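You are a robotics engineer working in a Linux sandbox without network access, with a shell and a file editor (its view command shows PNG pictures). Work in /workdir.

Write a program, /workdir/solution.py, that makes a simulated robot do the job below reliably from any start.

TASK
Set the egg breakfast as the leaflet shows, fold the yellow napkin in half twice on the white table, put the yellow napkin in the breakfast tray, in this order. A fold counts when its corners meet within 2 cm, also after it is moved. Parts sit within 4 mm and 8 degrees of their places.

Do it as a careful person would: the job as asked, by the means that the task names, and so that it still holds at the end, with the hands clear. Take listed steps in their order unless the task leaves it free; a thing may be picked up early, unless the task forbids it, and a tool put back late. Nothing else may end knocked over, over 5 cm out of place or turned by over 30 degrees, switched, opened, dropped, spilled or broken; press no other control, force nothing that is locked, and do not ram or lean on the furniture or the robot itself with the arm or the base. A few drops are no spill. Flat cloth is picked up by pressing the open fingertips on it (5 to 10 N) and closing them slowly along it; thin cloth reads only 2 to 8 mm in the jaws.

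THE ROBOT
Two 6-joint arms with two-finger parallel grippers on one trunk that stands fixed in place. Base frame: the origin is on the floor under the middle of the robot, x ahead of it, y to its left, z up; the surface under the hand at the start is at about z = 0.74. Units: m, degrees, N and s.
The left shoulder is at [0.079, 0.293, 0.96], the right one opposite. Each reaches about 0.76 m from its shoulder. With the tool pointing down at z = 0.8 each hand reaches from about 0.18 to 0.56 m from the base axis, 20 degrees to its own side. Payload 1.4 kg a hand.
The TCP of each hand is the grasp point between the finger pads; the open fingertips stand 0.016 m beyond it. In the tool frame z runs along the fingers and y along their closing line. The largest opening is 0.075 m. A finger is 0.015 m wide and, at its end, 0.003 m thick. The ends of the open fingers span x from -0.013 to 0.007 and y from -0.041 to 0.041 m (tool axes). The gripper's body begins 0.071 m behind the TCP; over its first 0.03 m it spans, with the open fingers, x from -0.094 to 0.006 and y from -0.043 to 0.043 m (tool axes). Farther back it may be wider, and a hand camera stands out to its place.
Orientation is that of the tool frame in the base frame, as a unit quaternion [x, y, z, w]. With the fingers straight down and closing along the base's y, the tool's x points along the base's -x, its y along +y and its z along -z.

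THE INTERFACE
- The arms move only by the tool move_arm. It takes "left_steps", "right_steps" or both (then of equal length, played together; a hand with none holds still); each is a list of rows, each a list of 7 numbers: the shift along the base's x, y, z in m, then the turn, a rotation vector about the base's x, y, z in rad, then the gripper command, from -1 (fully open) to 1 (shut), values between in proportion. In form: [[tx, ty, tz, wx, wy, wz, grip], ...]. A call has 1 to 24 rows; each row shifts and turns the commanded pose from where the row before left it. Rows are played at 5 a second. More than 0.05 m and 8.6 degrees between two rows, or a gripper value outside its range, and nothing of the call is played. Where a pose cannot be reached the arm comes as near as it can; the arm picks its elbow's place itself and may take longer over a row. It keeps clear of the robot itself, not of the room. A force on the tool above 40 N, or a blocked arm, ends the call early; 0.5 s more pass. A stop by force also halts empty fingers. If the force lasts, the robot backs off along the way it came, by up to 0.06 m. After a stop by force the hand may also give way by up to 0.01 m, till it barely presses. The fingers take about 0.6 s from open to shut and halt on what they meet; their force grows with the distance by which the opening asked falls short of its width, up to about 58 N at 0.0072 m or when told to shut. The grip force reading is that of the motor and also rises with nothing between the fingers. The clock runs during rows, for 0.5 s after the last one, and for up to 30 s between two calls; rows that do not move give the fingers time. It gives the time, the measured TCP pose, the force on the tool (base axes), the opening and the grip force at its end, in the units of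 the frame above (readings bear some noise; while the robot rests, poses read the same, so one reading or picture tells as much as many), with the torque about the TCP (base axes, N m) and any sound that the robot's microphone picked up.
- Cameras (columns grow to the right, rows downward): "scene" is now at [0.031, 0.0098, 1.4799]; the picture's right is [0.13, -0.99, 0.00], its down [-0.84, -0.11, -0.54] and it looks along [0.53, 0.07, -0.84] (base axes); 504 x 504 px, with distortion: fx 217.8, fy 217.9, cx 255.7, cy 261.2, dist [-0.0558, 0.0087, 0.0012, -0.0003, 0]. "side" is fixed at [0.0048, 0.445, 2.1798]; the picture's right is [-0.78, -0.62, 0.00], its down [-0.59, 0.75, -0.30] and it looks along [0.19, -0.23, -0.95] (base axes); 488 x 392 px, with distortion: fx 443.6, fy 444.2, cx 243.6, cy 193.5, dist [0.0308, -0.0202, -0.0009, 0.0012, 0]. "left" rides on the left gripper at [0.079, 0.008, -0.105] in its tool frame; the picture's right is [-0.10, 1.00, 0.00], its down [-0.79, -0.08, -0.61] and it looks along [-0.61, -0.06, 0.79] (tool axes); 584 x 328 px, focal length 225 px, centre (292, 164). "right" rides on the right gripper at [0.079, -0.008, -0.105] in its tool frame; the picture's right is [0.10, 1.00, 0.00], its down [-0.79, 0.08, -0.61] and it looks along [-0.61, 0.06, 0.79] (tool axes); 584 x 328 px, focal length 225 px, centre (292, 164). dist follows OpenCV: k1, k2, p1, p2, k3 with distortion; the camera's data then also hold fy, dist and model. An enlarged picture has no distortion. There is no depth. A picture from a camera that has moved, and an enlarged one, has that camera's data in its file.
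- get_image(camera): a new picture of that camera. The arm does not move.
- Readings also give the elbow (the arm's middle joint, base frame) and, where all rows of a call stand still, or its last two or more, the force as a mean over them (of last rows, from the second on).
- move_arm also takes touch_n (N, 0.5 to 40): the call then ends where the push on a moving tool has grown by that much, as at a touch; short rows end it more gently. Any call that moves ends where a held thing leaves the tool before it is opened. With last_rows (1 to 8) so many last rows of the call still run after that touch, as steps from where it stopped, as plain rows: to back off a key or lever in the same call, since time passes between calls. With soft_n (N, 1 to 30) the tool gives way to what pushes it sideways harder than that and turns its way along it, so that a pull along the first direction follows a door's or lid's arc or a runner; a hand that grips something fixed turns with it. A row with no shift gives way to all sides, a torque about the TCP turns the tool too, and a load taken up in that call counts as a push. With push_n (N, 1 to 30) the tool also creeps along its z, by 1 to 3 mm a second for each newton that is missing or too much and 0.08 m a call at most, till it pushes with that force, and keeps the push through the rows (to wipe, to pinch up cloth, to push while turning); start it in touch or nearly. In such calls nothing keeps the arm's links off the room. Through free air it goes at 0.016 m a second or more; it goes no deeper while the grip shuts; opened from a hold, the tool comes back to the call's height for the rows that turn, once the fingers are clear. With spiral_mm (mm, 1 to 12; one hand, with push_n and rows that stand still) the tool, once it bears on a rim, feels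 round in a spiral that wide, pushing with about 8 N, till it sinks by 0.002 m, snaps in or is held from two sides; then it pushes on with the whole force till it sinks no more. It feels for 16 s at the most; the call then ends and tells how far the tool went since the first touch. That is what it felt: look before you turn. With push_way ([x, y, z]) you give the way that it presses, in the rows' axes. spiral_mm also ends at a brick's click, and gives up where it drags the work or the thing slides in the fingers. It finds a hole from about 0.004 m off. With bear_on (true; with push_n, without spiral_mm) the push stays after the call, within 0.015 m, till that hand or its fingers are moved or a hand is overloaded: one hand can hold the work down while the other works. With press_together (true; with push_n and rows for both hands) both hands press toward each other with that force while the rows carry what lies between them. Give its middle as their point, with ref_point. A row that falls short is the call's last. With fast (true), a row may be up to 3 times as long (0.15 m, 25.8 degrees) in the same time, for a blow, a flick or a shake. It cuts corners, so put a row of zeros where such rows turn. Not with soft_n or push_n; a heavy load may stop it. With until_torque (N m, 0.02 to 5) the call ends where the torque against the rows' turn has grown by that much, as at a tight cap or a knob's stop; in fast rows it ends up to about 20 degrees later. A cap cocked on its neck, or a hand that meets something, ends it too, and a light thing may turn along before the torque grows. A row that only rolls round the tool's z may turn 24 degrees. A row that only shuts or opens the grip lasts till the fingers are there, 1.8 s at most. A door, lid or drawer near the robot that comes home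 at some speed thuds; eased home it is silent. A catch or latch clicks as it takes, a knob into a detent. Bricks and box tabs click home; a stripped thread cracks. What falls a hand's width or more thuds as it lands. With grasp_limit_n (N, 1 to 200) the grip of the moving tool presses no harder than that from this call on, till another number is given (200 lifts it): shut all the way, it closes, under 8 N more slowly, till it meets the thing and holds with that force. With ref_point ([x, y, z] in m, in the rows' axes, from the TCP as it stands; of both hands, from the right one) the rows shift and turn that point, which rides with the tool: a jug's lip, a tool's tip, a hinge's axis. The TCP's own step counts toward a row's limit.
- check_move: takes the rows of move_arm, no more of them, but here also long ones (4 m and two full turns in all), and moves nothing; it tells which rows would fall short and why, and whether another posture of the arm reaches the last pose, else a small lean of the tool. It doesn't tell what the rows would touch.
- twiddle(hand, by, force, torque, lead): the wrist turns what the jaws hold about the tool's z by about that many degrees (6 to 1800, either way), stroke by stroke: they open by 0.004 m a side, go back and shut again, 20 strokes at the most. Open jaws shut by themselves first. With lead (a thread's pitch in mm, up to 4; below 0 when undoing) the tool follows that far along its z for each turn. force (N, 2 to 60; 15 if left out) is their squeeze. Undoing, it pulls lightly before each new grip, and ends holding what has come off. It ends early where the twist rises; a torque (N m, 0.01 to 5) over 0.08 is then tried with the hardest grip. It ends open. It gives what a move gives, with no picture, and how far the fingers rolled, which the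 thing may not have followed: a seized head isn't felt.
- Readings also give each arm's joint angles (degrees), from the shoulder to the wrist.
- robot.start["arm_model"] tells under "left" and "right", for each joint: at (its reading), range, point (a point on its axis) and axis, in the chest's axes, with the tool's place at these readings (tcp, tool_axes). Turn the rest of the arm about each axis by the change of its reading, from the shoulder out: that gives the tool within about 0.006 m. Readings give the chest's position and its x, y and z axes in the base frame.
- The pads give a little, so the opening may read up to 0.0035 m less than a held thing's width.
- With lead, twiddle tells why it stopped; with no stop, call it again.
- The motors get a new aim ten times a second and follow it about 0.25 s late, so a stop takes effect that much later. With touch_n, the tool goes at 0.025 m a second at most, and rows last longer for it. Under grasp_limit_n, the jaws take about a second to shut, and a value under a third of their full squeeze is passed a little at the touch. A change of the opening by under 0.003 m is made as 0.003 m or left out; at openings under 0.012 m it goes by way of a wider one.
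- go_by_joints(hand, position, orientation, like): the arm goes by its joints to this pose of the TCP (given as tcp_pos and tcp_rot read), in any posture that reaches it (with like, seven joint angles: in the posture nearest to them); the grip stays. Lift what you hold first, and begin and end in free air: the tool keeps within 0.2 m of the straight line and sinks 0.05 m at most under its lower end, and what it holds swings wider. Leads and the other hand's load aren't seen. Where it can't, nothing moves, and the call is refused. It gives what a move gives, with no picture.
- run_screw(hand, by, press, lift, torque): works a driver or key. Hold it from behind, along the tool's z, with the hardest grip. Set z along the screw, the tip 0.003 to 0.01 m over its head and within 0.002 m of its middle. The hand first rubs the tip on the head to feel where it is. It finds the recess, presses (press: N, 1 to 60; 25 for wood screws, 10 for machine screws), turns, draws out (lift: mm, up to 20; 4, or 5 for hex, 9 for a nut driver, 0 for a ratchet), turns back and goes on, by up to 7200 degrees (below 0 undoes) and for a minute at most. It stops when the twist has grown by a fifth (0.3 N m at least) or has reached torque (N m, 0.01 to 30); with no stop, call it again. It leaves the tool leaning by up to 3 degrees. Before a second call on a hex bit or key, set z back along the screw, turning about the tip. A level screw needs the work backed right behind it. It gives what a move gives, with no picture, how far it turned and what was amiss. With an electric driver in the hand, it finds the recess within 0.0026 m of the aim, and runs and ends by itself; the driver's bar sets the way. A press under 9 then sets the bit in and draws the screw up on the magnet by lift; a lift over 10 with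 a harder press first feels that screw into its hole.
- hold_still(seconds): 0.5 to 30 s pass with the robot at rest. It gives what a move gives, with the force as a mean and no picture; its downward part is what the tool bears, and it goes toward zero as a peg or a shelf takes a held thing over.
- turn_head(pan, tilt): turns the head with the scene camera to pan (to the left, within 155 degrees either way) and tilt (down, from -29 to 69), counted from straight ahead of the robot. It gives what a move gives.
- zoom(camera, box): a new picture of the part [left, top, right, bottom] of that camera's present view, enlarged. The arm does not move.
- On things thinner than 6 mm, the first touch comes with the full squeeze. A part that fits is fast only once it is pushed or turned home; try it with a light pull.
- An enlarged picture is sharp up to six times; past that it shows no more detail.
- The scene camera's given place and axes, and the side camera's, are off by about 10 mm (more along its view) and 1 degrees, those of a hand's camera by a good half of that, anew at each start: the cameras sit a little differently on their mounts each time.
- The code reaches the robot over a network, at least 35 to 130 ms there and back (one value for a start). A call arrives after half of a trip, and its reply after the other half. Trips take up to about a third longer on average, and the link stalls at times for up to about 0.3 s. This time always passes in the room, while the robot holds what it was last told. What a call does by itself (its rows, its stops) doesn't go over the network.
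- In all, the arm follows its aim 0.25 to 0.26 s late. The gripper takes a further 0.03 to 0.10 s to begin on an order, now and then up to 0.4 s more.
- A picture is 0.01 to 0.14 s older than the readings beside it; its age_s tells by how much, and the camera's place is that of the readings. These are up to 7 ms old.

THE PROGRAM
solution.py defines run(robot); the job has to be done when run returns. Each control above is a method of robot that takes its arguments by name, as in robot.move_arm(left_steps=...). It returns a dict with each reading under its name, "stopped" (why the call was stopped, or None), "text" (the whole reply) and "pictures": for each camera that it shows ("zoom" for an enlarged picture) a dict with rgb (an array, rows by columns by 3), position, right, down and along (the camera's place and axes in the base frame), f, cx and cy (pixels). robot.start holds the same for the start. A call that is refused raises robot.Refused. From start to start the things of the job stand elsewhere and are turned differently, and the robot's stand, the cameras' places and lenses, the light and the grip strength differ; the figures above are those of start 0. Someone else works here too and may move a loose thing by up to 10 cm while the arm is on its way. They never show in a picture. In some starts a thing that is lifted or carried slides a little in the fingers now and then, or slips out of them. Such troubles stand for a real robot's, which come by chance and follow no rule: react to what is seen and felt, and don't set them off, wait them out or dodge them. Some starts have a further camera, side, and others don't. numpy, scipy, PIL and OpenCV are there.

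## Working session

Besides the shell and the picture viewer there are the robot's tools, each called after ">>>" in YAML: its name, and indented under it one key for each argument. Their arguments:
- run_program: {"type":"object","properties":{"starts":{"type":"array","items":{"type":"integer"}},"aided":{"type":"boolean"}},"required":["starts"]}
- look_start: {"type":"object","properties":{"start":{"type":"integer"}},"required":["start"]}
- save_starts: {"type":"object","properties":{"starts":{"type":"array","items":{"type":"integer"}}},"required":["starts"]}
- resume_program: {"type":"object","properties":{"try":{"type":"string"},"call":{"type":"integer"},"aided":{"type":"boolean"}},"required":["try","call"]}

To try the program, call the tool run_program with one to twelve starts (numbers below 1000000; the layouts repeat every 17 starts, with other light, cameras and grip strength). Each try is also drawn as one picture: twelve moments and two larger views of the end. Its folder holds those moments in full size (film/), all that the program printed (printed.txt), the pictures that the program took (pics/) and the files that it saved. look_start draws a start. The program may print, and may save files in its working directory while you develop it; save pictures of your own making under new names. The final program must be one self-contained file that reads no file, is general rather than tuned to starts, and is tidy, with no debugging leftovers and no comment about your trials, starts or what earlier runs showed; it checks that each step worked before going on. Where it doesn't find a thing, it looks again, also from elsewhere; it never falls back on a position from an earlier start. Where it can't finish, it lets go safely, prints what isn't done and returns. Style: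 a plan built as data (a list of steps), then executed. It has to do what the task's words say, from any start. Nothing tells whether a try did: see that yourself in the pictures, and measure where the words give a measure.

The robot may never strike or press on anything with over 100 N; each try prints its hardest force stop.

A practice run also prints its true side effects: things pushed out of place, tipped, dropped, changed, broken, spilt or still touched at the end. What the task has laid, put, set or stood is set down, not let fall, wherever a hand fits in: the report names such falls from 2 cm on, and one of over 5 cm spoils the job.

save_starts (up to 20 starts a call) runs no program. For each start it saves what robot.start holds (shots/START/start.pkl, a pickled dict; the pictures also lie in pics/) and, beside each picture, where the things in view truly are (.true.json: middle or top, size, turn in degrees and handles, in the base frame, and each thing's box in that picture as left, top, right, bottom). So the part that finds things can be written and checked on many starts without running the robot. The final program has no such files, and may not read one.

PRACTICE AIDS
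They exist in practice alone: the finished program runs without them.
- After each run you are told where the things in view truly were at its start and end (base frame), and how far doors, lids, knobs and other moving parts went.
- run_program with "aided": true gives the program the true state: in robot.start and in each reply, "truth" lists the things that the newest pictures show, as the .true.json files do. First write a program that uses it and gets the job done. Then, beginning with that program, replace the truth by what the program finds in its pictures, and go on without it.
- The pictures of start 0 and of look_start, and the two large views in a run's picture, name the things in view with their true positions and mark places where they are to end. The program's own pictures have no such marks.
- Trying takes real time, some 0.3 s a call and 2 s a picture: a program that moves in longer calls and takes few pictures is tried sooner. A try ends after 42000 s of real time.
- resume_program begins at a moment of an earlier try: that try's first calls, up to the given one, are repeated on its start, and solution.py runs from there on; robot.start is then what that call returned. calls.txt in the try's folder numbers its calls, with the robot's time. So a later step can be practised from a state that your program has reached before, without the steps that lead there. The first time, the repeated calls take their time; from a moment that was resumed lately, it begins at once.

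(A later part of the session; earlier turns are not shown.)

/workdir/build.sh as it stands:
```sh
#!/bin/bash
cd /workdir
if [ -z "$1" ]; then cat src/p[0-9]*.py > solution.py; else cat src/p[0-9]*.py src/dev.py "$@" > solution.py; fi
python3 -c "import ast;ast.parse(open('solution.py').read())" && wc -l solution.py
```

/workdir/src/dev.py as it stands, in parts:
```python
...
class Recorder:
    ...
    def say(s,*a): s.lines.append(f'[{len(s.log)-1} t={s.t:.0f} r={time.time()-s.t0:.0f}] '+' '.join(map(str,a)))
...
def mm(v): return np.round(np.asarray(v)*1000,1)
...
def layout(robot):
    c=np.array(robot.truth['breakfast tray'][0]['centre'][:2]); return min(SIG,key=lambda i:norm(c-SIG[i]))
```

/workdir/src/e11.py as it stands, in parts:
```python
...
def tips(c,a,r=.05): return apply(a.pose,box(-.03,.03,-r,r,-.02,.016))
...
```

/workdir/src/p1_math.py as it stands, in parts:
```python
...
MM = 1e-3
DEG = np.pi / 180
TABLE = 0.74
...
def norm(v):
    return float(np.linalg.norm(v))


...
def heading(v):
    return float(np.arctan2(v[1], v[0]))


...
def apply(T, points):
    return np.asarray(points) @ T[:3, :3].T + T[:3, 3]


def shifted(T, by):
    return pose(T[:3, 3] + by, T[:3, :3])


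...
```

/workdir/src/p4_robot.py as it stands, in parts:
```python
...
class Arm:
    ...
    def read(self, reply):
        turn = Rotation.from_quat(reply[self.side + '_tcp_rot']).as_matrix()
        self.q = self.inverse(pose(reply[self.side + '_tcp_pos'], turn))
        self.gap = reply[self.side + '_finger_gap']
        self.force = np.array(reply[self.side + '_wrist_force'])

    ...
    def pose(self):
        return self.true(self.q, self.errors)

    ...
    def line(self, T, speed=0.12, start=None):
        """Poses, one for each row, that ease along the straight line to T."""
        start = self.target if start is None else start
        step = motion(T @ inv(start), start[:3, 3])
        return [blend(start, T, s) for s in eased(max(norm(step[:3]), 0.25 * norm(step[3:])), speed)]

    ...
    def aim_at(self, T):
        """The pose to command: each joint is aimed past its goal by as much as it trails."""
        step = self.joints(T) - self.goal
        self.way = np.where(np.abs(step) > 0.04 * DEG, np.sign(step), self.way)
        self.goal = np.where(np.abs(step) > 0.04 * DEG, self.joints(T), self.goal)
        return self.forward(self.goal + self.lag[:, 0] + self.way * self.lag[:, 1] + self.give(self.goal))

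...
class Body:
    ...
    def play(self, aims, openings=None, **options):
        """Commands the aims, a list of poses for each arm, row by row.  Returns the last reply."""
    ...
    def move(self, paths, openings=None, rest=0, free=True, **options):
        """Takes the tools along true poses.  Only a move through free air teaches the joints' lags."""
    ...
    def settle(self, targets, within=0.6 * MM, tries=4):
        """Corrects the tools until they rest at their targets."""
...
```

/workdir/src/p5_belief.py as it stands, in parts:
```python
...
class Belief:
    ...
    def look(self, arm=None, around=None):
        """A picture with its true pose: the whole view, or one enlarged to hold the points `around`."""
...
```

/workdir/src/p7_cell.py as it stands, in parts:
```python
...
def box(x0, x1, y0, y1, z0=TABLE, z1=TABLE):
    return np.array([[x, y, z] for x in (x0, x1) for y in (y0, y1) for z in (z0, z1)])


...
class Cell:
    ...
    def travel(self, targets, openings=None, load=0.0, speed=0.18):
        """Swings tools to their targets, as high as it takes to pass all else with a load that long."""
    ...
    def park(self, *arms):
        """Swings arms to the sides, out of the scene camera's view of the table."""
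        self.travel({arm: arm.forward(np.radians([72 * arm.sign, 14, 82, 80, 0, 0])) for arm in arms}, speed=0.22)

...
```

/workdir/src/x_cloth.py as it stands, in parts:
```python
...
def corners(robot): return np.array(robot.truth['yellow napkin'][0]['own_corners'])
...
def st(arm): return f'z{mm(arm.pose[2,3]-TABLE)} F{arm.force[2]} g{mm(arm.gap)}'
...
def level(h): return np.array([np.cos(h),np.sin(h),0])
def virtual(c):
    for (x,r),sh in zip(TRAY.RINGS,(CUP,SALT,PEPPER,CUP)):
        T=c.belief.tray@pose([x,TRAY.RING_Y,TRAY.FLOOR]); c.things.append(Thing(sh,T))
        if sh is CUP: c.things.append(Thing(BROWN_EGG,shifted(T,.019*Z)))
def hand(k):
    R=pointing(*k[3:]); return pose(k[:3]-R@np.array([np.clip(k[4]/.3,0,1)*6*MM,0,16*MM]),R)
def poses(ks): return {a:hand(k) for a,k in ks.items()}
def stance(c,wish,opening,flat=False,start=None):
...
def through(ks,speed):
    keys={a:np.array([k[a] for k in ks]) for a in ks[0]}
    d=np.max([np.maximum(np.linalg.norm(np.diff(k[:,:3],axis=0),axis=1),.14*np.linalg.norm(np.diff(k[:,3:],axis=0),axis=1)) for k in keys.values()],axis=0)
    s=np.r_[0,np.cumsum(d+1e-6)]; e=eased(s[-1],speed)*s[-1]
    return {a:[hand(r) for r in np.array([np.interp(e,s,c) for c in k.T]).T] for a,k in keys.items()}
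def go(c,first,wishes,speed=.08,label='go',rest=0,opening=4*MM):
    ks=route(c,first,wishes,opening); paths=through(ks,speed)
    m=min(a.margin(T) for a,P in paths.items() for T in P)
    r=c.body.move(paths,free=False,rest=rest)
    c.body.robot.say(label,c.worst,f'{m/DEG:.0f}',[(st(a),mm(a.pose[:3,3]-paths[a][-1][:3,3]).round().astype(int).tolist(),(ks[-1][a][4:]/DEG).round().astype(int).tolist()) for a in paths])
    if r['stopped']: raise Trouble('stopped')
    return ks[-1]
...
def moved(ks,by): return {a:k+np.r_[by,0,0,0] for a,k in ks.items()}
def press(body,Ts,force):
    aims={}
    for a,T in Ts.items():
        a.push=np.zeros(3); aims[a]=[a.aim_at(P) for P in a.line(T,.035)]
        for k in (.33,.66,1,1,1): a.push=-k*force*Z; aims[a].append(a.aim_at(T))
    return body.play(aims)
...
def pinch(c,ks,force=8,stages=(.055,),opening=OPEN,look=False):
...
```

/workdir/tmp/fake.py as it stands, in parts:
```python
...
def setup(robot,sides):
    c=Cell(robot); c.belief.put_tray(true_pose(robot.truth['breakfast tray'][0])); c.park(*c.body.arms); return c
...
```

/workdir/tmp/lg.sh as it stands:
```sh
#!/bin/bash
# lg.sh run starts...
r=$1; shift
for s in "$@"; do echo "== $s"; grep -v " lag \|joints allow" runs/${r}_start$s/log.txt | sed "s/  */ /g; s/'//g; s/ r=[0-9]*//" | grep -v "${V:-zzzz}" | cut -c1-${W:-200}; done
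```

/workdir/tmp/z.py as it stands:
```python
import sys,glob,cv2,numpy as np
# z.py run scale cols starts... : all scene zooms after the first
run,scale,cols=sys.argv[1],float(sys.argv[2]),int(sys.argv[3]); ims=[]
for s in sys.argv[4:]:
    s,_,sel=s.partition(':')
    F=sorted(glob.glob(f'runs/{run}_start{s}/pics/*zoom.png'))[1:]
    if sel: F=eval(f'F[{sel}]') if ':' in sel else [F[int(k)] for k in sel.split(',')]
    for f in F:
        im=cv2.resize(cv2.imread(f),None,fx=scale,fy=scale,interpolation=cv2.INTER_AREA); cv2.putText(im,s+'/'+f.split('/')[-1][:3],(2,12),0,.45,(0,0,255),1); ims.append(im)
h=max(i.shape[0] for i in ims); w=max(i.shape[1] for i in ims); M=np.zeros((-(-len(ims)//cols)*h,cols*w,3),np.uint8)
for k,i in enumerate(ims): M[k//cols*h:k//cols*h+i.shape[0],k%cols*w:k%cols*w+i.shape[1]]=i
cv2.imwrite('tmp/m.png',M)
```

View /workdir/tmp/m.png

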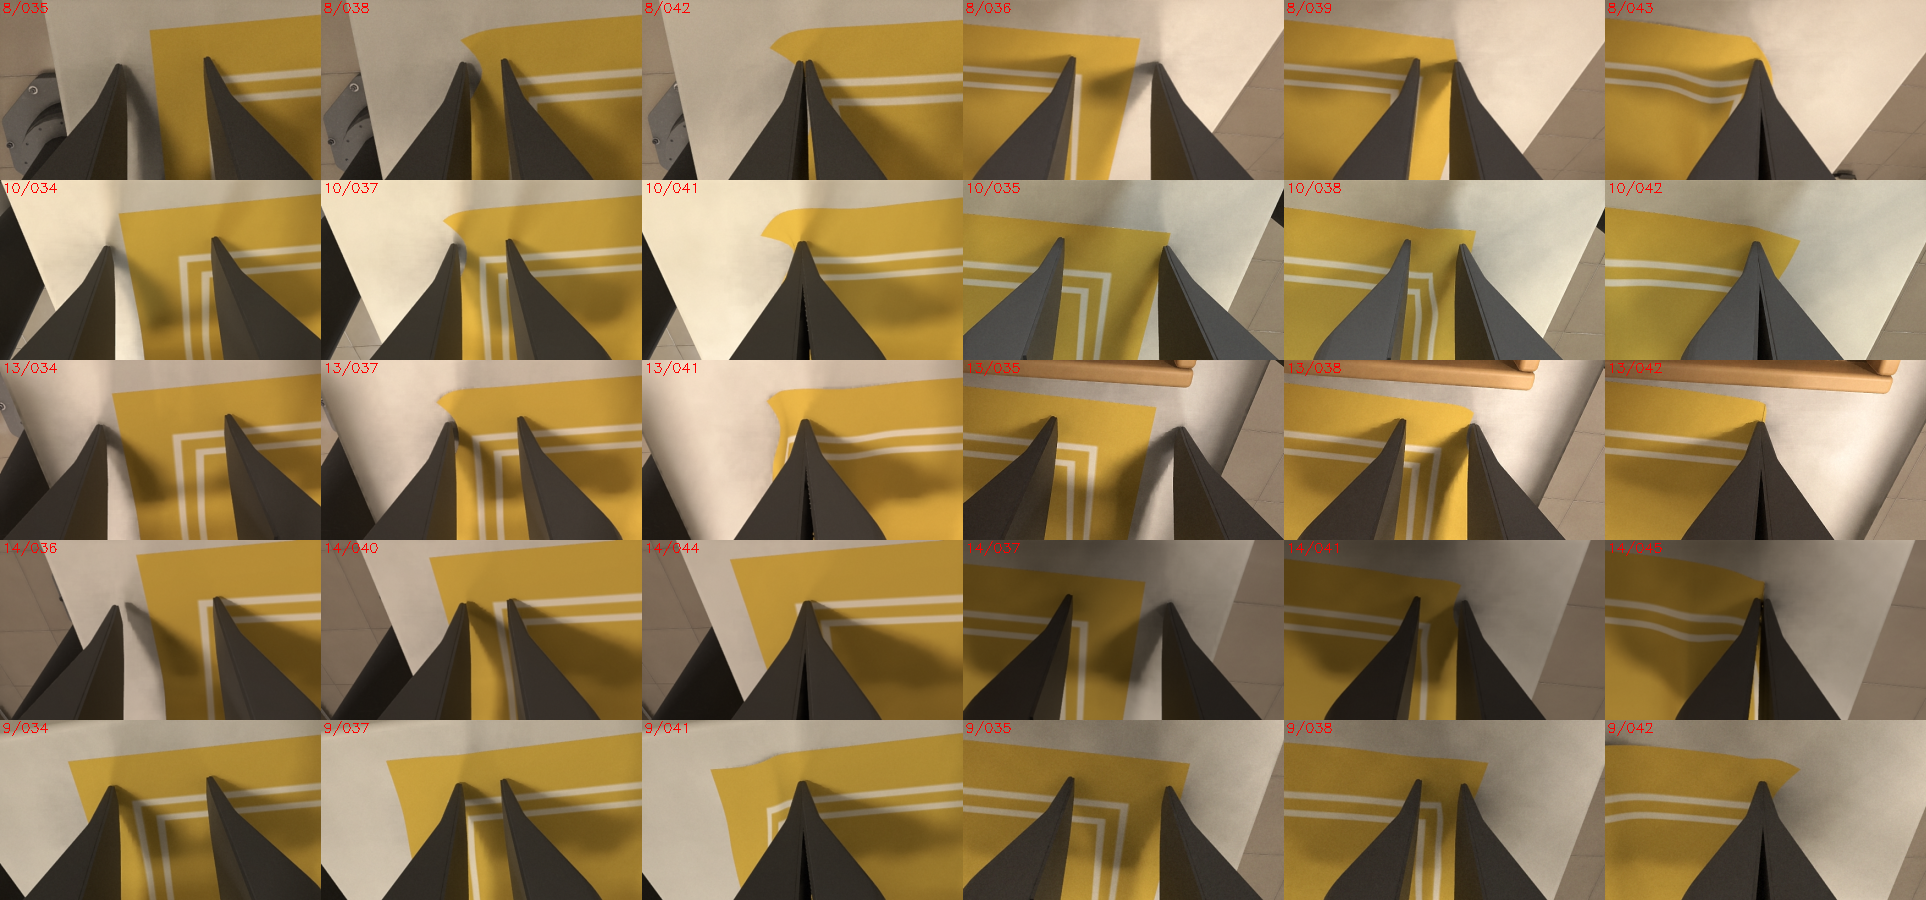

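```bash
cd /workdir
python3 - <<'E'
s=open('/workdir/src/x_cloth.py').read()
s+='''def tips(c,a,r=.05): return apply(a.pose,box(-.03,.03,-r,r,-.02,.016))
def eyes(c,arms,r=.05):
    for a in arms: c.belief.look(a,tips(c,a,r) if r else None)
def k3(robot): return mm(corners(robot)-[0,0,TABLE]).round().astype(int).tolist()
def offs(K): return ' '.join(f'{i}{j}:{mm(K[i]-K[j]).round().astype(int).tolist()}' for i,j in ((0,3),(1,2),(0,1),(3,2)) if norm(K[i]-K[j])<.12)
def slide(c,a,p,q,yaw,force=4):
    body=c.body; k={a:np.r_[p[:2],TABLE,yaw,0,0]}; k=stance(c,k,4*MM); above=stance(c,moved(k,.05*Z),4*MM,start=k)
    c.travel(poses(above),{a:0.}); low=moved(k,.014*Z); body.move(through([above,low],.07),rest=1); body.settle(poses(low),1.*MM,2)
    T=hand(k[a]); T=shifted(T,getattr(a,'touch',0)*Z); press(body,{a:T},force); s0=st(a); p0=a.pose[:3,3]
    U=shifted(T,np.r_[(q-p)[:2],0]); body.play({a:[a.aim_at(P) for P in a.line(U,.03,start=T)+[U,U]]})
    body.robot.say('slid',s0,st(a),'wanted',mm((q-p)[:2]),'got',mm((a.pose[:3,3]-p0)[:2]))
    a.push=np.zeros(3); U=shifted(T,np.r_[(a.pose[:3,3]-T[:3,3])[:2],0]); body.move({a:[shifted(U,z*Z) for z in (.003,.008,.02,.04,.06)]},free=False)
'''
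open('/workdir/src/x_cloth.py','w').write(s)
E
cat > src/e12.py <<'E'
FAKE=False
@recorded
def run(robot):
    V={10:'shallow',13:'drag',6:'shallow',14:'drag'}[layout(robot)]
    c=setup(robot,['left','right']); body=c.body; L,R=body.arms; virtual(c)
    K=corners(robot); near=robot.truth['white table'][0]['top'][0]-.34; ty=apply(c.belief.tray,box(-.12,.12,-.172,.172,0,0))[:,1].max()
    view=box(near-.02,near+.44,ty-.05,ty+.45,TABLE,TABLE+.05)
    def shots(label): c.belief.look(None,view); robot.say('   ',label,k3(robot),offs(corners(robot)))
    r,l=(K[0]+K[3])/2,(K[1]+K[2])/2; M=(r+l)/2; h=heading(l-r); half=norm(l-r)/2-.025
    def at(P,z,h,half,lean=0): return {b:np.r_[P[:2]+sg*half*level(h)[:2],TABLE+z+getattr(b,'touch',0),h-np.pi*(b is L),0,sg*lean*DEG] for b,sg in ((L,1),(R,-1))}
    k=pinch(c,at(M,0,h,half)); shots('closed')
    if min(L.gap,R.gap)<1*MM: return
    half+=4*MM; y=max(M[1],ty+.195); x1=max(near+.06,.31); x0=x1+.25; H=np.pi/2
    P=lambda x:np.array([x,y,0])
    k=go(c,k,[at(M,.05,h,half),at(M,.11,h,half),at((M+P(x0))/2,.155,H,half,15),at(P(x0),.155,H,half,30)],label='lifted',rest=2); shots('lifted'); eyes(c,k,0)
    way={'shallow':[(.25,.125),(.5,.09),(.75,.055),(.95,.025)],'drag':[(.2,.11),(.4,.065),(.55,.04),(.95,.035)]}[V]
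    k=go(c,k,[at(P(x0+f*(x1-x0)),z,H,half,35) for f,z in way],label='trailed'); shots('trailed'); eyes(c,k,0)
    k=go(c,k,[at(P(x1),.008,H,half,35)],label='down')
    body.play({a:[a.aim]*2 for a in k},{a:[16*MM] for a in k}); robot.say('opened',offs(corners(robot)))
    k=go(c,k,[moved(k,-.05*X),moved(k,-.05*X+.04*Z),moved(k,-.03*X+.09*Z)],.06,'let go',opening=16*MM)
    c.park(L,R); shots('fold 1')
    K=corners(robot)
    if FAKE: K=np.array([[x1+.14,y-.18,TABLE],[x1+.14,y+.18,TABLE],[x1+.15,y+.18,TABLE],[x1+.15,y-.18,TABLE]])
    want=K[2]-K[1]
    if norm(want)<.01: want=want+.012*X
    p=K[1]-.02*X-.02*Y; slide(c,L,p,p+want,0); shots('slid')
    if not FAKE: K=corners(robot)
    r,l=(K[0]+K[3])/2,(K[1]+K[2])/2; h=heading(l-r)-np.pi/2; M=(r+l)/2-.075*level(h)
    one=lambda P,z,h,lean=0:{L:np.r_[P[:2],TABLE+z+getattr(L,'touch',0),h,0,lean*DEG]}
    k=pinch(c,one(M,-L.touch,h),look=True); shots('closed')
    if L.gap<1*MM: return
    y1=ty+.08; y0=y1+.25; x=max(M[0],near+.12); P=lambda y:np.array([x,y,0])
    k=go(c,k,[one(M,.05,h),one(M,.11,h),one((M+P(y0))/2,.16,0,15),one(P(y0),.16,0,30)],label='lifted',rest=2); shots('lifted')
    k=go(c,k,[one(P(y0+f*(y1-y0)),z,0,40) for f,z in way],label='trailed'); shots('trailed')
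    k=go(c,k,[one(P(y1),.01,0,40)],label='down')
    body.play({a:[a.aim]*2 for a in k},{a:[20*MM] for a in k}); robot.say('opened',offs(corners(robot)))
    k=go(c,k,[moved(k,-.035*Y+.02*Z),moved(k,-.05*Y+.05*Z),moved(k,-.03*Y+.1*Z)],.06,'let go',opening=20*MM)
    c.park(L); shots('fold 2')
E
N=3500 python3 tmp/fake.py src/e12.py 10 13 6 14 | grep -v "touched\|closed\|opened\|     " | sed "s/F0 g2.0', .0, 0, 0.,//g" | cut -c1-130 && ./build.sh src/x_cloth.py src/e12.py
```

```text
10 [5 t=18 r=1] stance [0, 16] [ 56.6 132.4] 11
[13 t=32 r=2] lifted margin 8 clear 68 apart 127 8 [('z168.8  [0, 30]), ('z169.2  [10, -30])]
[14 t=37 r=2] trailed margin 9 clear 50 apart 69 9 [('z38.2  [0, 34]), ('z38.2  [0, -34])]
[15 t=38 r=2] down margin 8 clear 49 apart 69 8 [('z21.6  [0, 32]), ('z21.2  [0, -34])]
[17 t=42 r=3] let go margin 8 clear 47 apart 64 8 [('z111.6  [0, 32]), ('z111.2  [0, -34])]
[23 t=60 r=4] slid z16.0 F0 g2.0 z16.0 F0 g2.0 wanted [10.  0.] got [10.  0.]
[26 t=65 r=4] stance [0] [ 87.  450.4] 35
[34 t=81 r=4] lifted margin 8 clear 137 apart 443 8 [('z174.3  [3, 27])]
[35 t=85 r=4] trailed margin 8 clear 34 apart 263 9 [('z37.6  [35, 41])]
[36 t=86 r=4] down margin 10 clear 17 apart 250 10 [('z22.4  [38, 41])]
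[38 t=90 r=4] let go margin 11 clear 17 apart 199 10 [('z121.9  [47, 39])]

13 [4 t=16 r=1] stance [0, 3] [27.5 88.5] 12
[12 t=32 r=2] lifted margin 10 clear 39 apart 97 10 [('z168.8  [0, 30]), ('z169.5  [15, -30])]
[13 t=36 r=2] trailed margin 8 clear 43 apart 88 8 [('z50.0  [9, 23]), ('z48.2  [0, -34])]
[14 t=37 r=2] down margin 8 clear 31 apart 83 8 [('z23.3  [1, 17]), ('z21.2  [0, -34])]
[16 t=41 r=2] let go margin 8 clear 17 apart 72 8 [('z113.4  [1, 16]), ('z111.2  [0, -34])]
[22 t=60 r=3] slid z16.0 F0 g2.0 z16.0 F0 g2.0 wanted [22.  0.] got [22. -0.]
[25 t=65 r=3] stance [0] [ 87. 480.] 48
[33 t=80 r=3] lifted margin 19 clear 137 apart 480 19 [('z173.8  [0, 30])]
[34 t=85 r=4] trailed margin 9 clear 52 apart 338 9 [('z47.4  [9, 41])]
[35 t=86 r=4] down margin 9 clear 27 apart 335 9 [('z22.4  [9, 41])]
[37 t=90 r=4] let go margin 8 clear 22 apart 267 8 [('z123.3  [24, 39])]

6 [5 t=18 r=1] stance [0, 4] [56.2 90.1] 12
[13 t=33 r=2] lifted margin 8 clear 63 apart 99 8 [('z168.8  [0, 30]), ('z168.7  [5, -32])]
[14 t=37 r=3] trailed margin 8 clear 54 apart 51 7 [('z38.2  [-20, 28]), ('z38.3  [10, -36])]
[15 t=39 r=3] down margin 8 clear 56 apart 69 7 [('z23.2  [-3, 18]), ('z21.2  [0, -34])]
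[17 t=43 r=3] let go margin 8 clear 28 apart 68 8 [('z113.2  [-3, 18]), ('z111.2  [0, -34])]
[23 t=61 r=4] slid z16.0 F0 g2.0 z16.0 F0 g2.0 wanted [10.  0.] got [10.   0.2]
[26 t=67 r=4] stance [0] [ 87.  468.6] 46
[34 t=82 r=4] lifted margin 15 clear 137 apart 461 15 [('z173.8  [0, 30])]
[35 t=86 r=4] trailed margin 8 clear 44 apart 294 8 [('z38.3  [18, 39])]
[36 t=87 r=4] down margin 8 clear 28 apart 282 8 [('z23.3  [20, 39])]
[38 t=91 r=4] let go margin 8 clear 24 apart 228 8 [('z124.5  [27, 32])]

14 [5 t=17 r=1] stance [0, 25] [ 32.9 150.4] 8
[13 t=32 r=1] lifted margin 11 clear 53 apart 158 11 [('z168.7  [0, 30]), ('z169.7  [25, -30])]
[14 t=36 r=2] trailed margin 8 clear 45 apart 80 8 [('z49.6  [2, 24]), ('z48.2  [0, -34])]
[15 t=38 r=2] down margin 8 clear 42 apart 77 8 [('z23.0  [0, 20]), ('z21.2  [0, -34])]
[17 t=42 r=2] let go margin 8 clear 16 apart 51 8 [('z113.1  [-3, 20]), ('z111.2  [0, -34])]
[23 t=59 r=2] slid z16.0 F0 g2.0 z16.0 F0 g2.0 wanted [10.  0.] got [10.  0.]
[26 t=64 r=2] stance [0] [ 87. 480.] 48
[34 t=80 r=3] lifted margin 20 clear 137 apart 480 20 [('z173.8  [0, 30])]
[35 t=84 r=3] trailed margin 9 clear 44 apart 371 9 [('z47.2  [3, 41])]
[36 t=85 r=3] down margin 9 clear 23 apart 366 9 [('z22.2  [3, 41])]
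[38 t=89 r=3] let go margin 8 clear 23 apart 313 8 [('z123.0  [20, 41])]

1034 solution.py
```

>>> run_program:
  starts: [10,13,6,14]
  aided: true

```text
start 10: the program ran to its end; ended at 152 s after 74 calls; force stops 0; side effects: none; picture: runs/014_start10/film.png
truly, at the start (base frame, m): breakfast tray middle [0.525, -0.217, 0.751], turned -93.0 degrees; egg cup middle [0.482, -0.416, 0.765], turned -89.0 degrees; brown boiled egg middle [0.56, -0.586, 0.768], turned 35.0 degrees; egg cup middle [0.452, -0.602, 0.761], turned 121.0 degrees; white boiled egg middle [0.512, -0.474, 0.772], turned -4.0 degrees; salt shaker middle [0.632, -0.412, 0.772], turned -89.0 degrees; pepper shaker middle [0.634, -0.48, 0.772], turned -89.0 degrees; wooden egg spoon middle [0.403, -0.453, 0.756], turned -89.0 degrees; yellow napkin middle [0.523, 0.124, 0.742], its own corners [[0.702, -0.053, 0.74], [0.703, 0.3, 0.74], [0.343, 0.298, 0.74], [0.342, -0.052, 0.74]], 100% lying open; white table top [0.646, -0.39, 0.74], turned 90.0 degrees; breakfast tray top [0.467, -0.214, 0.746], turned -93.0 degrees; egg cup tray middle [0.508, -0.449, 0.748], turned -89.0 degrees
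truly, at the end (base frame, m): breakfast tray middle [0.525, -0.217, 0.751], turned -93.0 degrees; egg cup middle [0.482, -0.416, 0.765], turned -89.0 degrees; brown boiled egg middle [0.56, -0.586, 0.768], turned 35.0 degrees; egg cup middle [0.452, -0.602, 0.761], turned 121.0 degrees; white boiled egg middle [0.512, -0.474, 0.772], turned -4.0 degrees; salt shaker middle [0.632, -0.412, 0.772], turned -89.0 degrees; pepper shaker middle [0.634, -0.48, 0.772], turned -89.0 degrees; wooden egg spoon middle [0.403, -0.453, 0.756], turned -89.0 degrees; yellow napkin middle [0.467, 0.039, 0.745], its own corners [[0.564, 0.067, 0.743], [0.571, 0.088, 0.744], [0.589, 0.089, 0.74], [0.509, 0.11, 0.74]], 23% lying open; white table top [0.646, -0.39, 0.74], turned 90.0 degrees; breakfast tray top [0.467, -0.214, 0.746], turned -93.0 degrees

start 13: the program ran to its end; ended at 77 s after 41 calls; force stops 0; side effects: none; picture: runs/014_start13/film.png
truly, at the start (base frame, m): breakfast tray middle [0.41, -0.108, 0.751], turned 92.0 degrees; egg cup middle [0.356, -0.319, 0.765], turned -115.0 degrees; brown boiled egg middle [0.384, -0.514, 0.768], turned 157.0 degrees; egg cup middle [0.456, -0.465, 0.761], turned 6.0 degrees; white boiled egg middle [0.454, -0.322, 0.776], turned -92.0 degrees; salt shaker middle [0.529, -0.324, 0.772], turned -92.0 degrees; pepper shaker middle [0.527, -0.392, 0.772], turned -92.0 degrees; wooden egg spoon middle [0.298, -0.351, 0.756], turned -92.0 degrees; yellow napkin middle [0.421, 0.199, 0.742], its own corners [[0.6, 0.023, 0.74], [0.601, 0.376, 0.74], [0.24, 0.373, 0.74], [0.24, 0.024, 0.74]], 100% lying open; white table top [0.546, -0.29, 0.74], turned 90.0 degrees; breakfast tray top [0.467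, -0.106, 0.746], turned 92.0 degrees; egg cup tray middle [0.403, -0.354, 0.748], turned -92.0 degrees; leaflet middle [0.738, -0.011, 0.873], turned -99.0 degrees
truly, at the end (base frame, m): breakfast tray middle [0.41, -0.108, 0.751], turned 92.0 degrees; egg cup middle [0.356, -0.319, 0.765], turned -115.0 degrees; brown boiled egg middle [0.384, -0.514, 0.768], turned 157.0 degrees; egg cup middle [0.456, -0.465, 0.761], turned 6.0 degrees; white boiled egg middle [0.454, -0.322, 0.776], turned -92.0 degrees; salt shaker middle [0.529, -0.324, 0.772], turned -92.0 degrees; pepper shaker middle [0.527, -0.392, 0.772], turned -92.0 degrees; wooden egg spoon middle [0.298, -0.351, 0.756], turned -92.0 degrees; yellow napkin middle [0.364, 0.207, 0.742], its own corners [[0.445, 0.031, 0.742], [0.442, 0.39, 0.741], [0.455, 0.379, 0.74], [0.431, 0.02, 0.74]], 44% lying open; white table top [0.546, -0.29, 0.74], turned 90.0 degrees; breakfast tray top [0.467, -0.106, 0.746], turned 92.0 degrees; egg cup tray middle [0.403, -0.354, 0.748], turned -92.0 degrees
Traceback (most recent call last):
  File "solution.py", line 868, in run
    try: fn(rec)
         ~~^^^^^
  File "solution.py", line 1016, in run
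    k=go(c,k,[moved(k,-.05*X),moved(k,-.05*X+.04*Z),moved(k,-.03*X+.09*Z)],.06,'let go',opening=16*MM)
  File "solution.py", line 938, in go
    r=c.body.move(paths,free=False,rest=rest)
  File "solution.py", line 627, in move
    reply = self.play(aims, openings, **options)
  File "solution.py", line 617, in play
    raise Trouble('an arm came too near the robot itself')
<run_path>.Trouble: an arm came too near the robot itself

start 6: the program ran to its end; ended at 74 s after 30 calls; force stops 0; side effects: et napkin is still touched; picture: runs/014_start6/film.png
truly, at the start (base frame, m): breakfast tray middle [0.467, -0.162, 0.751], turned -89.0 degrees; egg cup middle [0.482, -0.537, 0.761], turned -26.0 degrees; brown boiled egg middle [0.508, -0.444, 0.776], turned -90.0 degrees; egg cup middle [0.407, -0.39, 0.765], turned 98.0 degrees; white boiled egg middle [0.407, -0.529, 0.768], turned 108.0 degrees; salt shaker middle [0.583, -0.376, 0.772], turned -90.0 degrees; pepper shaker middle [0.583, -0.444, 0.772], turned -90.0 degrees; wooden egg spoon middle [0.353, -0.41, 0.756], turned -90.0 degrees; yellow napkin middle [0.442, 0.173, 0.742], its own corners [[0.633, 0.011, 0.74], [0.608, 0.363, 0.74], [0.25, 0.334, 0.74], [0.274, -0.014, 0.74]], 100% lying open; white table top [0.596, -0.34, 0.74], turned 90.0 degrees; breakfast tray top [0.409, -0.162, 0.746], turned -89.0 degrees; egg cup tray middle [0.458, -0.41, 0.748], turned -90.0 degrees
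truly, at the end (base frame, m): breakfast tray middle [0.467, -0.162, 0.751], turned -89.0 degrees; egg cup middle [0.482, -0.537, 0.761], turned -26.0 degrees; brown boiled egg middle [0.508, -0.444, 0.776], turned -90.0 degrees; egg cup middle [0.407, -0.39, 0.765], turned 98.0 degrees; white boiled egg middle [0.407, -0.529, 0.768], turned 108.0 degrees; salt shaker middle [0.583, -0.376, 0.772], turned -90.0 degrees; pepper shaker middle [0.583, -0.444, 0.772], turned -90.0 degrees; wooden egg spoon middle [0.353, -0.41, 0.756], turned -90.0 degrees; yellow napkin middle [0.438, 0.17, 0.742], its own corners [[0.591, 0.001, 0.74], [0.57, 0.36, 0.74], [0.267, 0.331, 0.74], [0.317, -0.025, 0.74]], 84% lying open; white table top [0.596, -0.34, 0.74], turned 90.0 degrees; breakfast tray top [0.409, -0.162, 0.746], turned -89.0 degrees; leaflet middle [0.786, -0.091, 0.873], turned -91.0 degrees; egg cup tray middle [0.458, -0.41, 0.748], turned -90.0 degrees

start 14: the program ran to its end; ended at 71 s after 31 calls; force stops 0; side effects: et napkin is still touched; picture: runs/014_start14/film.png
truly, at the start (base frame, m): breakfast tray middle [0.477, -0.071, 0.751], turned 92.0 degrees; egg cup middle [0.405, -0.352, 0.765], turned 90.0 degrees; brown boiled egg middle [0.398, -0.307, 0.765], turned 53.0 degrees; egg cup middle [0.5, -0.441, 0.761], turned 12.0 degrees; white boiled egg middle [0.428, -0.456, 0.768], turned -26.0 degrees; salt shaker middle [0.583, -0.276, 0.772], turned -90.0 degrees; pepper shaker middle [0.583, -0.344, 0.772], turned -90.0 degrees; wooden egg spoon middle [0.353, -0.311, 0.756], turned -90.0 degrees; yellow napkin middle [0.471, 0.249, 0.742], its own corners [[0.65, 0.073, 0.74], [0.651, 0.426, 0.74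], [0.29, 0.423, 0.74], [0.29, 0.074, 0.74]], 100% lying open; white table top [0.596, -0.24, 0.74], turned 90.0 degrees; breakfast tray top [0.535, -0.069, 0.746], turned 92.0 degrees; egg cup tray middle [0.458, -0.31, 0.748], turned -90.0 degrees
truly, at the end (base frame, m): breakfast tray middle [0.477, -0.071, 0.751], turned 92.0 degrees; egg cup middle [0.405, -0.352, 0.765], turned 90.0 degrees; brown boiled egg middle [0.398, -0.307, 0.765], turned 53.0 degrees; egg cup middle [0.5, -0.441, 0.761], turned 12.0 degrees; white boiled egg middle [0.428, -0.456, 0.768], turned -26.0 degrees; salt shaker middle [0.583, -0.276, 0.772], turned -90.0 degrees; pepper shaker middle [0.583, -0.344, 0.772], turned -90.0 degrees; wooden egg spoon middle [0.353, -0.311, 0.756], turned -90.0 degrees; yellow napkin middle [0.456, 0.24, 0.743], its own corners [[0.611, 0.067, 0.74], [0.613, 0.427, 0.74], [0.258, 0.385, 0.74], [0.348, 0.046, 0.74]], 90% lying open; white table top [0.596, -0.24, 0.74], turned 90.0 degrees; breakfast tray top [0.535, -0.069, 0.746], turned 92.0 degrees; leaflet middle [0.804, 0.001, 0.873], turned -95.0 degrees; egg cup tray middle [0.458, -0.31, 0.748], turned -90.0 degrees
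```

```bash
cd /workdir; W=250 V="touched\|stance" tmp/lg.sh 014 10 13 6 14;  python3 tmp/z.py 014 0.75 5 10 13:0,1,2 6 14
```

```text
== 10
[26 t=56] closed 0.055 [(z16.3 F8.8 g55.2, [1, 1]), (z15.9 F8.3 g54.4, [0, -1])]
[29 t=68] closed 0 [(z16.4 F8.9 g1.6, [2, 1]), (z15.8 F6.3 g1.6, [-1, -1])]
[30 t=68] closed [[660, -55, 0], [656, 305, 0], [383, 306, 0], [383, -54, 0]] 
[31 t=73] lifted margin 8 clear 67 apart 98 8 [(z168.5 F0.2 g1.6, [0, -1, -2], [0, 30]), (z180.3 F-2.9 g1.6, [1, 4, 10], [9, -30])]
[32 t=73] lifted [[630, -58, 33], [636, 301, 30], [585, 295, 0], [620, -61, 11]] 03:[10, 3, 22] 12:[51, 6, 30]
[35 t=78] trailed margin 9 clear 51 apart 69 9 [(z37.5 F4.1 g1.6, [0, -1, -2], [0, 34]), (z37.9 F1.3 g1.6, [1, 4, -1], [0, -34])]
[36 t=78] trailed [[518, -51, 1], [500, 307, 2], [522, 307, 0], [536, -50, 0]] 03:[-18, -1, 1] 12:[-22, 0, 2]
[39 t=80] down margin 9 clear 50 apart 69 9 [(z20.9 F0.0 g1.6, [1, 1, -2], [0, 32]), (z26.0 F-0.4 g1.6, [3, 6, 4], [0, -34])]
[40 t=82] opened 03:[-19, -1, 1] 12:[-23, 0, 3]
[41 t=85] let go margin 8 clear 48 apart 64 8 [(z114.8 F-3.0 g15.6, [2, -2, 2], [0, 32]), (z116.4 F-3.3 g15.6, [3, 6, 4], [0, -34])]
[44 t=95] fold 1 [[512, -50, 1], [492, 309, 3], [515, 309, 0], [531, -49, 0]] 03:[-19, -1, 1] 12:[-23, 0, 3]
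[50 t=108] slid z17.3 F5.6 g0.0 z17.3 F4.7 g0.0 wanted [23. 0.] got [14.3 -0.5]
[52 t=109] slid [[509, -51, 1], [506, 308, 3], [529, 307, 0], [528, -51, 0]] 03:[-19, 0, 1] 12:[-23, 1, 3]
[58 t=121] closed 0.055 [(z17.1 F10.0 g54.4, [-1, -1])]
[62 t=128] closed 0 [(z17.1 F9.9 g1.6, [0, -2])]
[64 t=128] closed [[523, -9, 2], [505, 267, 4], [529, 268, 0], [541, -8, 0]] 03:[-18, -1, 2] 12:[-24, -1, 4]
[65 t=133] lifted margin 8 clear 139 apart 451 8 [(z176.8 F0.9 g1.6, [0, -2, 1], [4, 28])]
[66 t=133] lifted [[527, 222, 31], [532, 278, 39], [534, 265, 18], [477, 220, 0]] 03:[50, 2, 31] 12:[-2, 13, 21] 01:[-5, -56, -8] 32:[-57, -45, -18]
[67 t=138] trailed margin 9 clear 34 apart 262 9 [(z40.1 F2.2 g1.6, [0, -2, 1], [38, 40])]
[68 t=138] trailed [[566, 76, 1], [574, 93, 2], [591, 97, 0], [512, 121, 0]] 03:[54, -45, 1] 12:[-17, -4, 2] 01:[-8, -17, -1] 32:[-79, 24, 0]
[69 t=140] down margin 11 clear 24 apart 258 11 [(z23.7 F2.4 g1.6, [1, 1, -1], [37, 37])]
[70 t=142] opened 03:[55, -43, 3] 12:[-17, -2, 4] 01:[-7, -20, -1] 32:[-79, 21, 0]
[71 t=145] let go margin 12 clear 21 apart 208 11 [(z124.4 F-1.8 g20.0, [0, 0, 0], [46, 36])]
[74 t=152] fold 2 [[564, 67, 3], [571, 88, 4], [589, 89, 0], [509, 110, 0]] 03:[55, -43, 3] 12:[-18, -1, 4] 01:[-7, -21, -1] 32:[-80, 21, 0]
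== 13
[26 t=57] closed 0.055 [(z22.5 F10.4 g54.9, [0, 1]), (z24.6 F10.5 g54.9, [-3, -1])]
[29 t=62] closed 0 [(z22.4 F9.8 g1.7, [-1, 1]), (z24.4 F10.4 g1.7, [-3, 0])]
[30 t=62] closed [[555, 21, 0], [549, 381, 0], [274, 376, 0], [285, 16, 0]] 
[31 t=68] lifted margin 9 clear 46 apart 93 9 [(z176.0 F1.2 g1.7, [-1, 0, 0], [0, 30]), (z172.6 F2.7 g1.7, [-2, -1, -6], [13, -30])]
[32 t=68] lifted [[569, 48, 9], [583, 401, 30], [562, 389, 4], [529, 34, 22]] 03:[40, 14, -13] 12:[21, 12, 26]
[35 t=73] trailed margin 8 clear 46 apart 85 8 [(z59.4 F-2.3 g1.7, [2, 0, 2], [3, 23]), (z53.4 F-2.5 g1.7, [-1, 1, -4], [0, -34])]
[36 t=73] trailed [[451, 34, 2], [446, 392, 1], [458, 381, 0], [436, 22, 0]] 03:[15, 12, 2] 12:[-12, 11, 1]
[39 t=74] down margin 9 clear 39 apart 78 8 [(z30.2 F2.7 g1.7, [1, -1, 0], [0, 17]), (z29.1 F3.1 g1.7, [-1, 0, -1], [0, -34])]
[40 t=76] opened 03:[15, 11, 2] 12:[-13, 11, 1]
[41 t=77] !! move_arm right hand out of reach, approached as far as the arm can: row 4 (row 4: the arm would meet the robots body; short by 0.01 m and 0.0 degrees)
== 6
[26 t=57] closed 0.055 [(z15.7 F9.8 g55.1, [1, -2]), (z24.1 F8.5 g55.1, [-3, 1])]
[29 t=74] closed 0 [(z15.8 F9.4 g0.0, [-1, -2]), (z24.5 F8.0 g1.7, [-3, 1])]
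[30 t=74] closed [[591, 1, 0], [570, 360, 0], [267, 331, 0], [317, -25, 0]] 
== 14
[27 t=58] closed 0.055 [(z19.3 F7.9 g54.8, [3, -2]), (z30.0 F9.3 g55.1, [0, -1])]
[30 t=71] closed 0 [(z15.9 F8.1 g0.0, [1, -3]), (z29.9 F10.2 g1.7, [1, -1])]
[31 t=71] closed [[611, 67, 0], [613, 427, 0], [258, 385, 0], [348, 46, 0]] 
```

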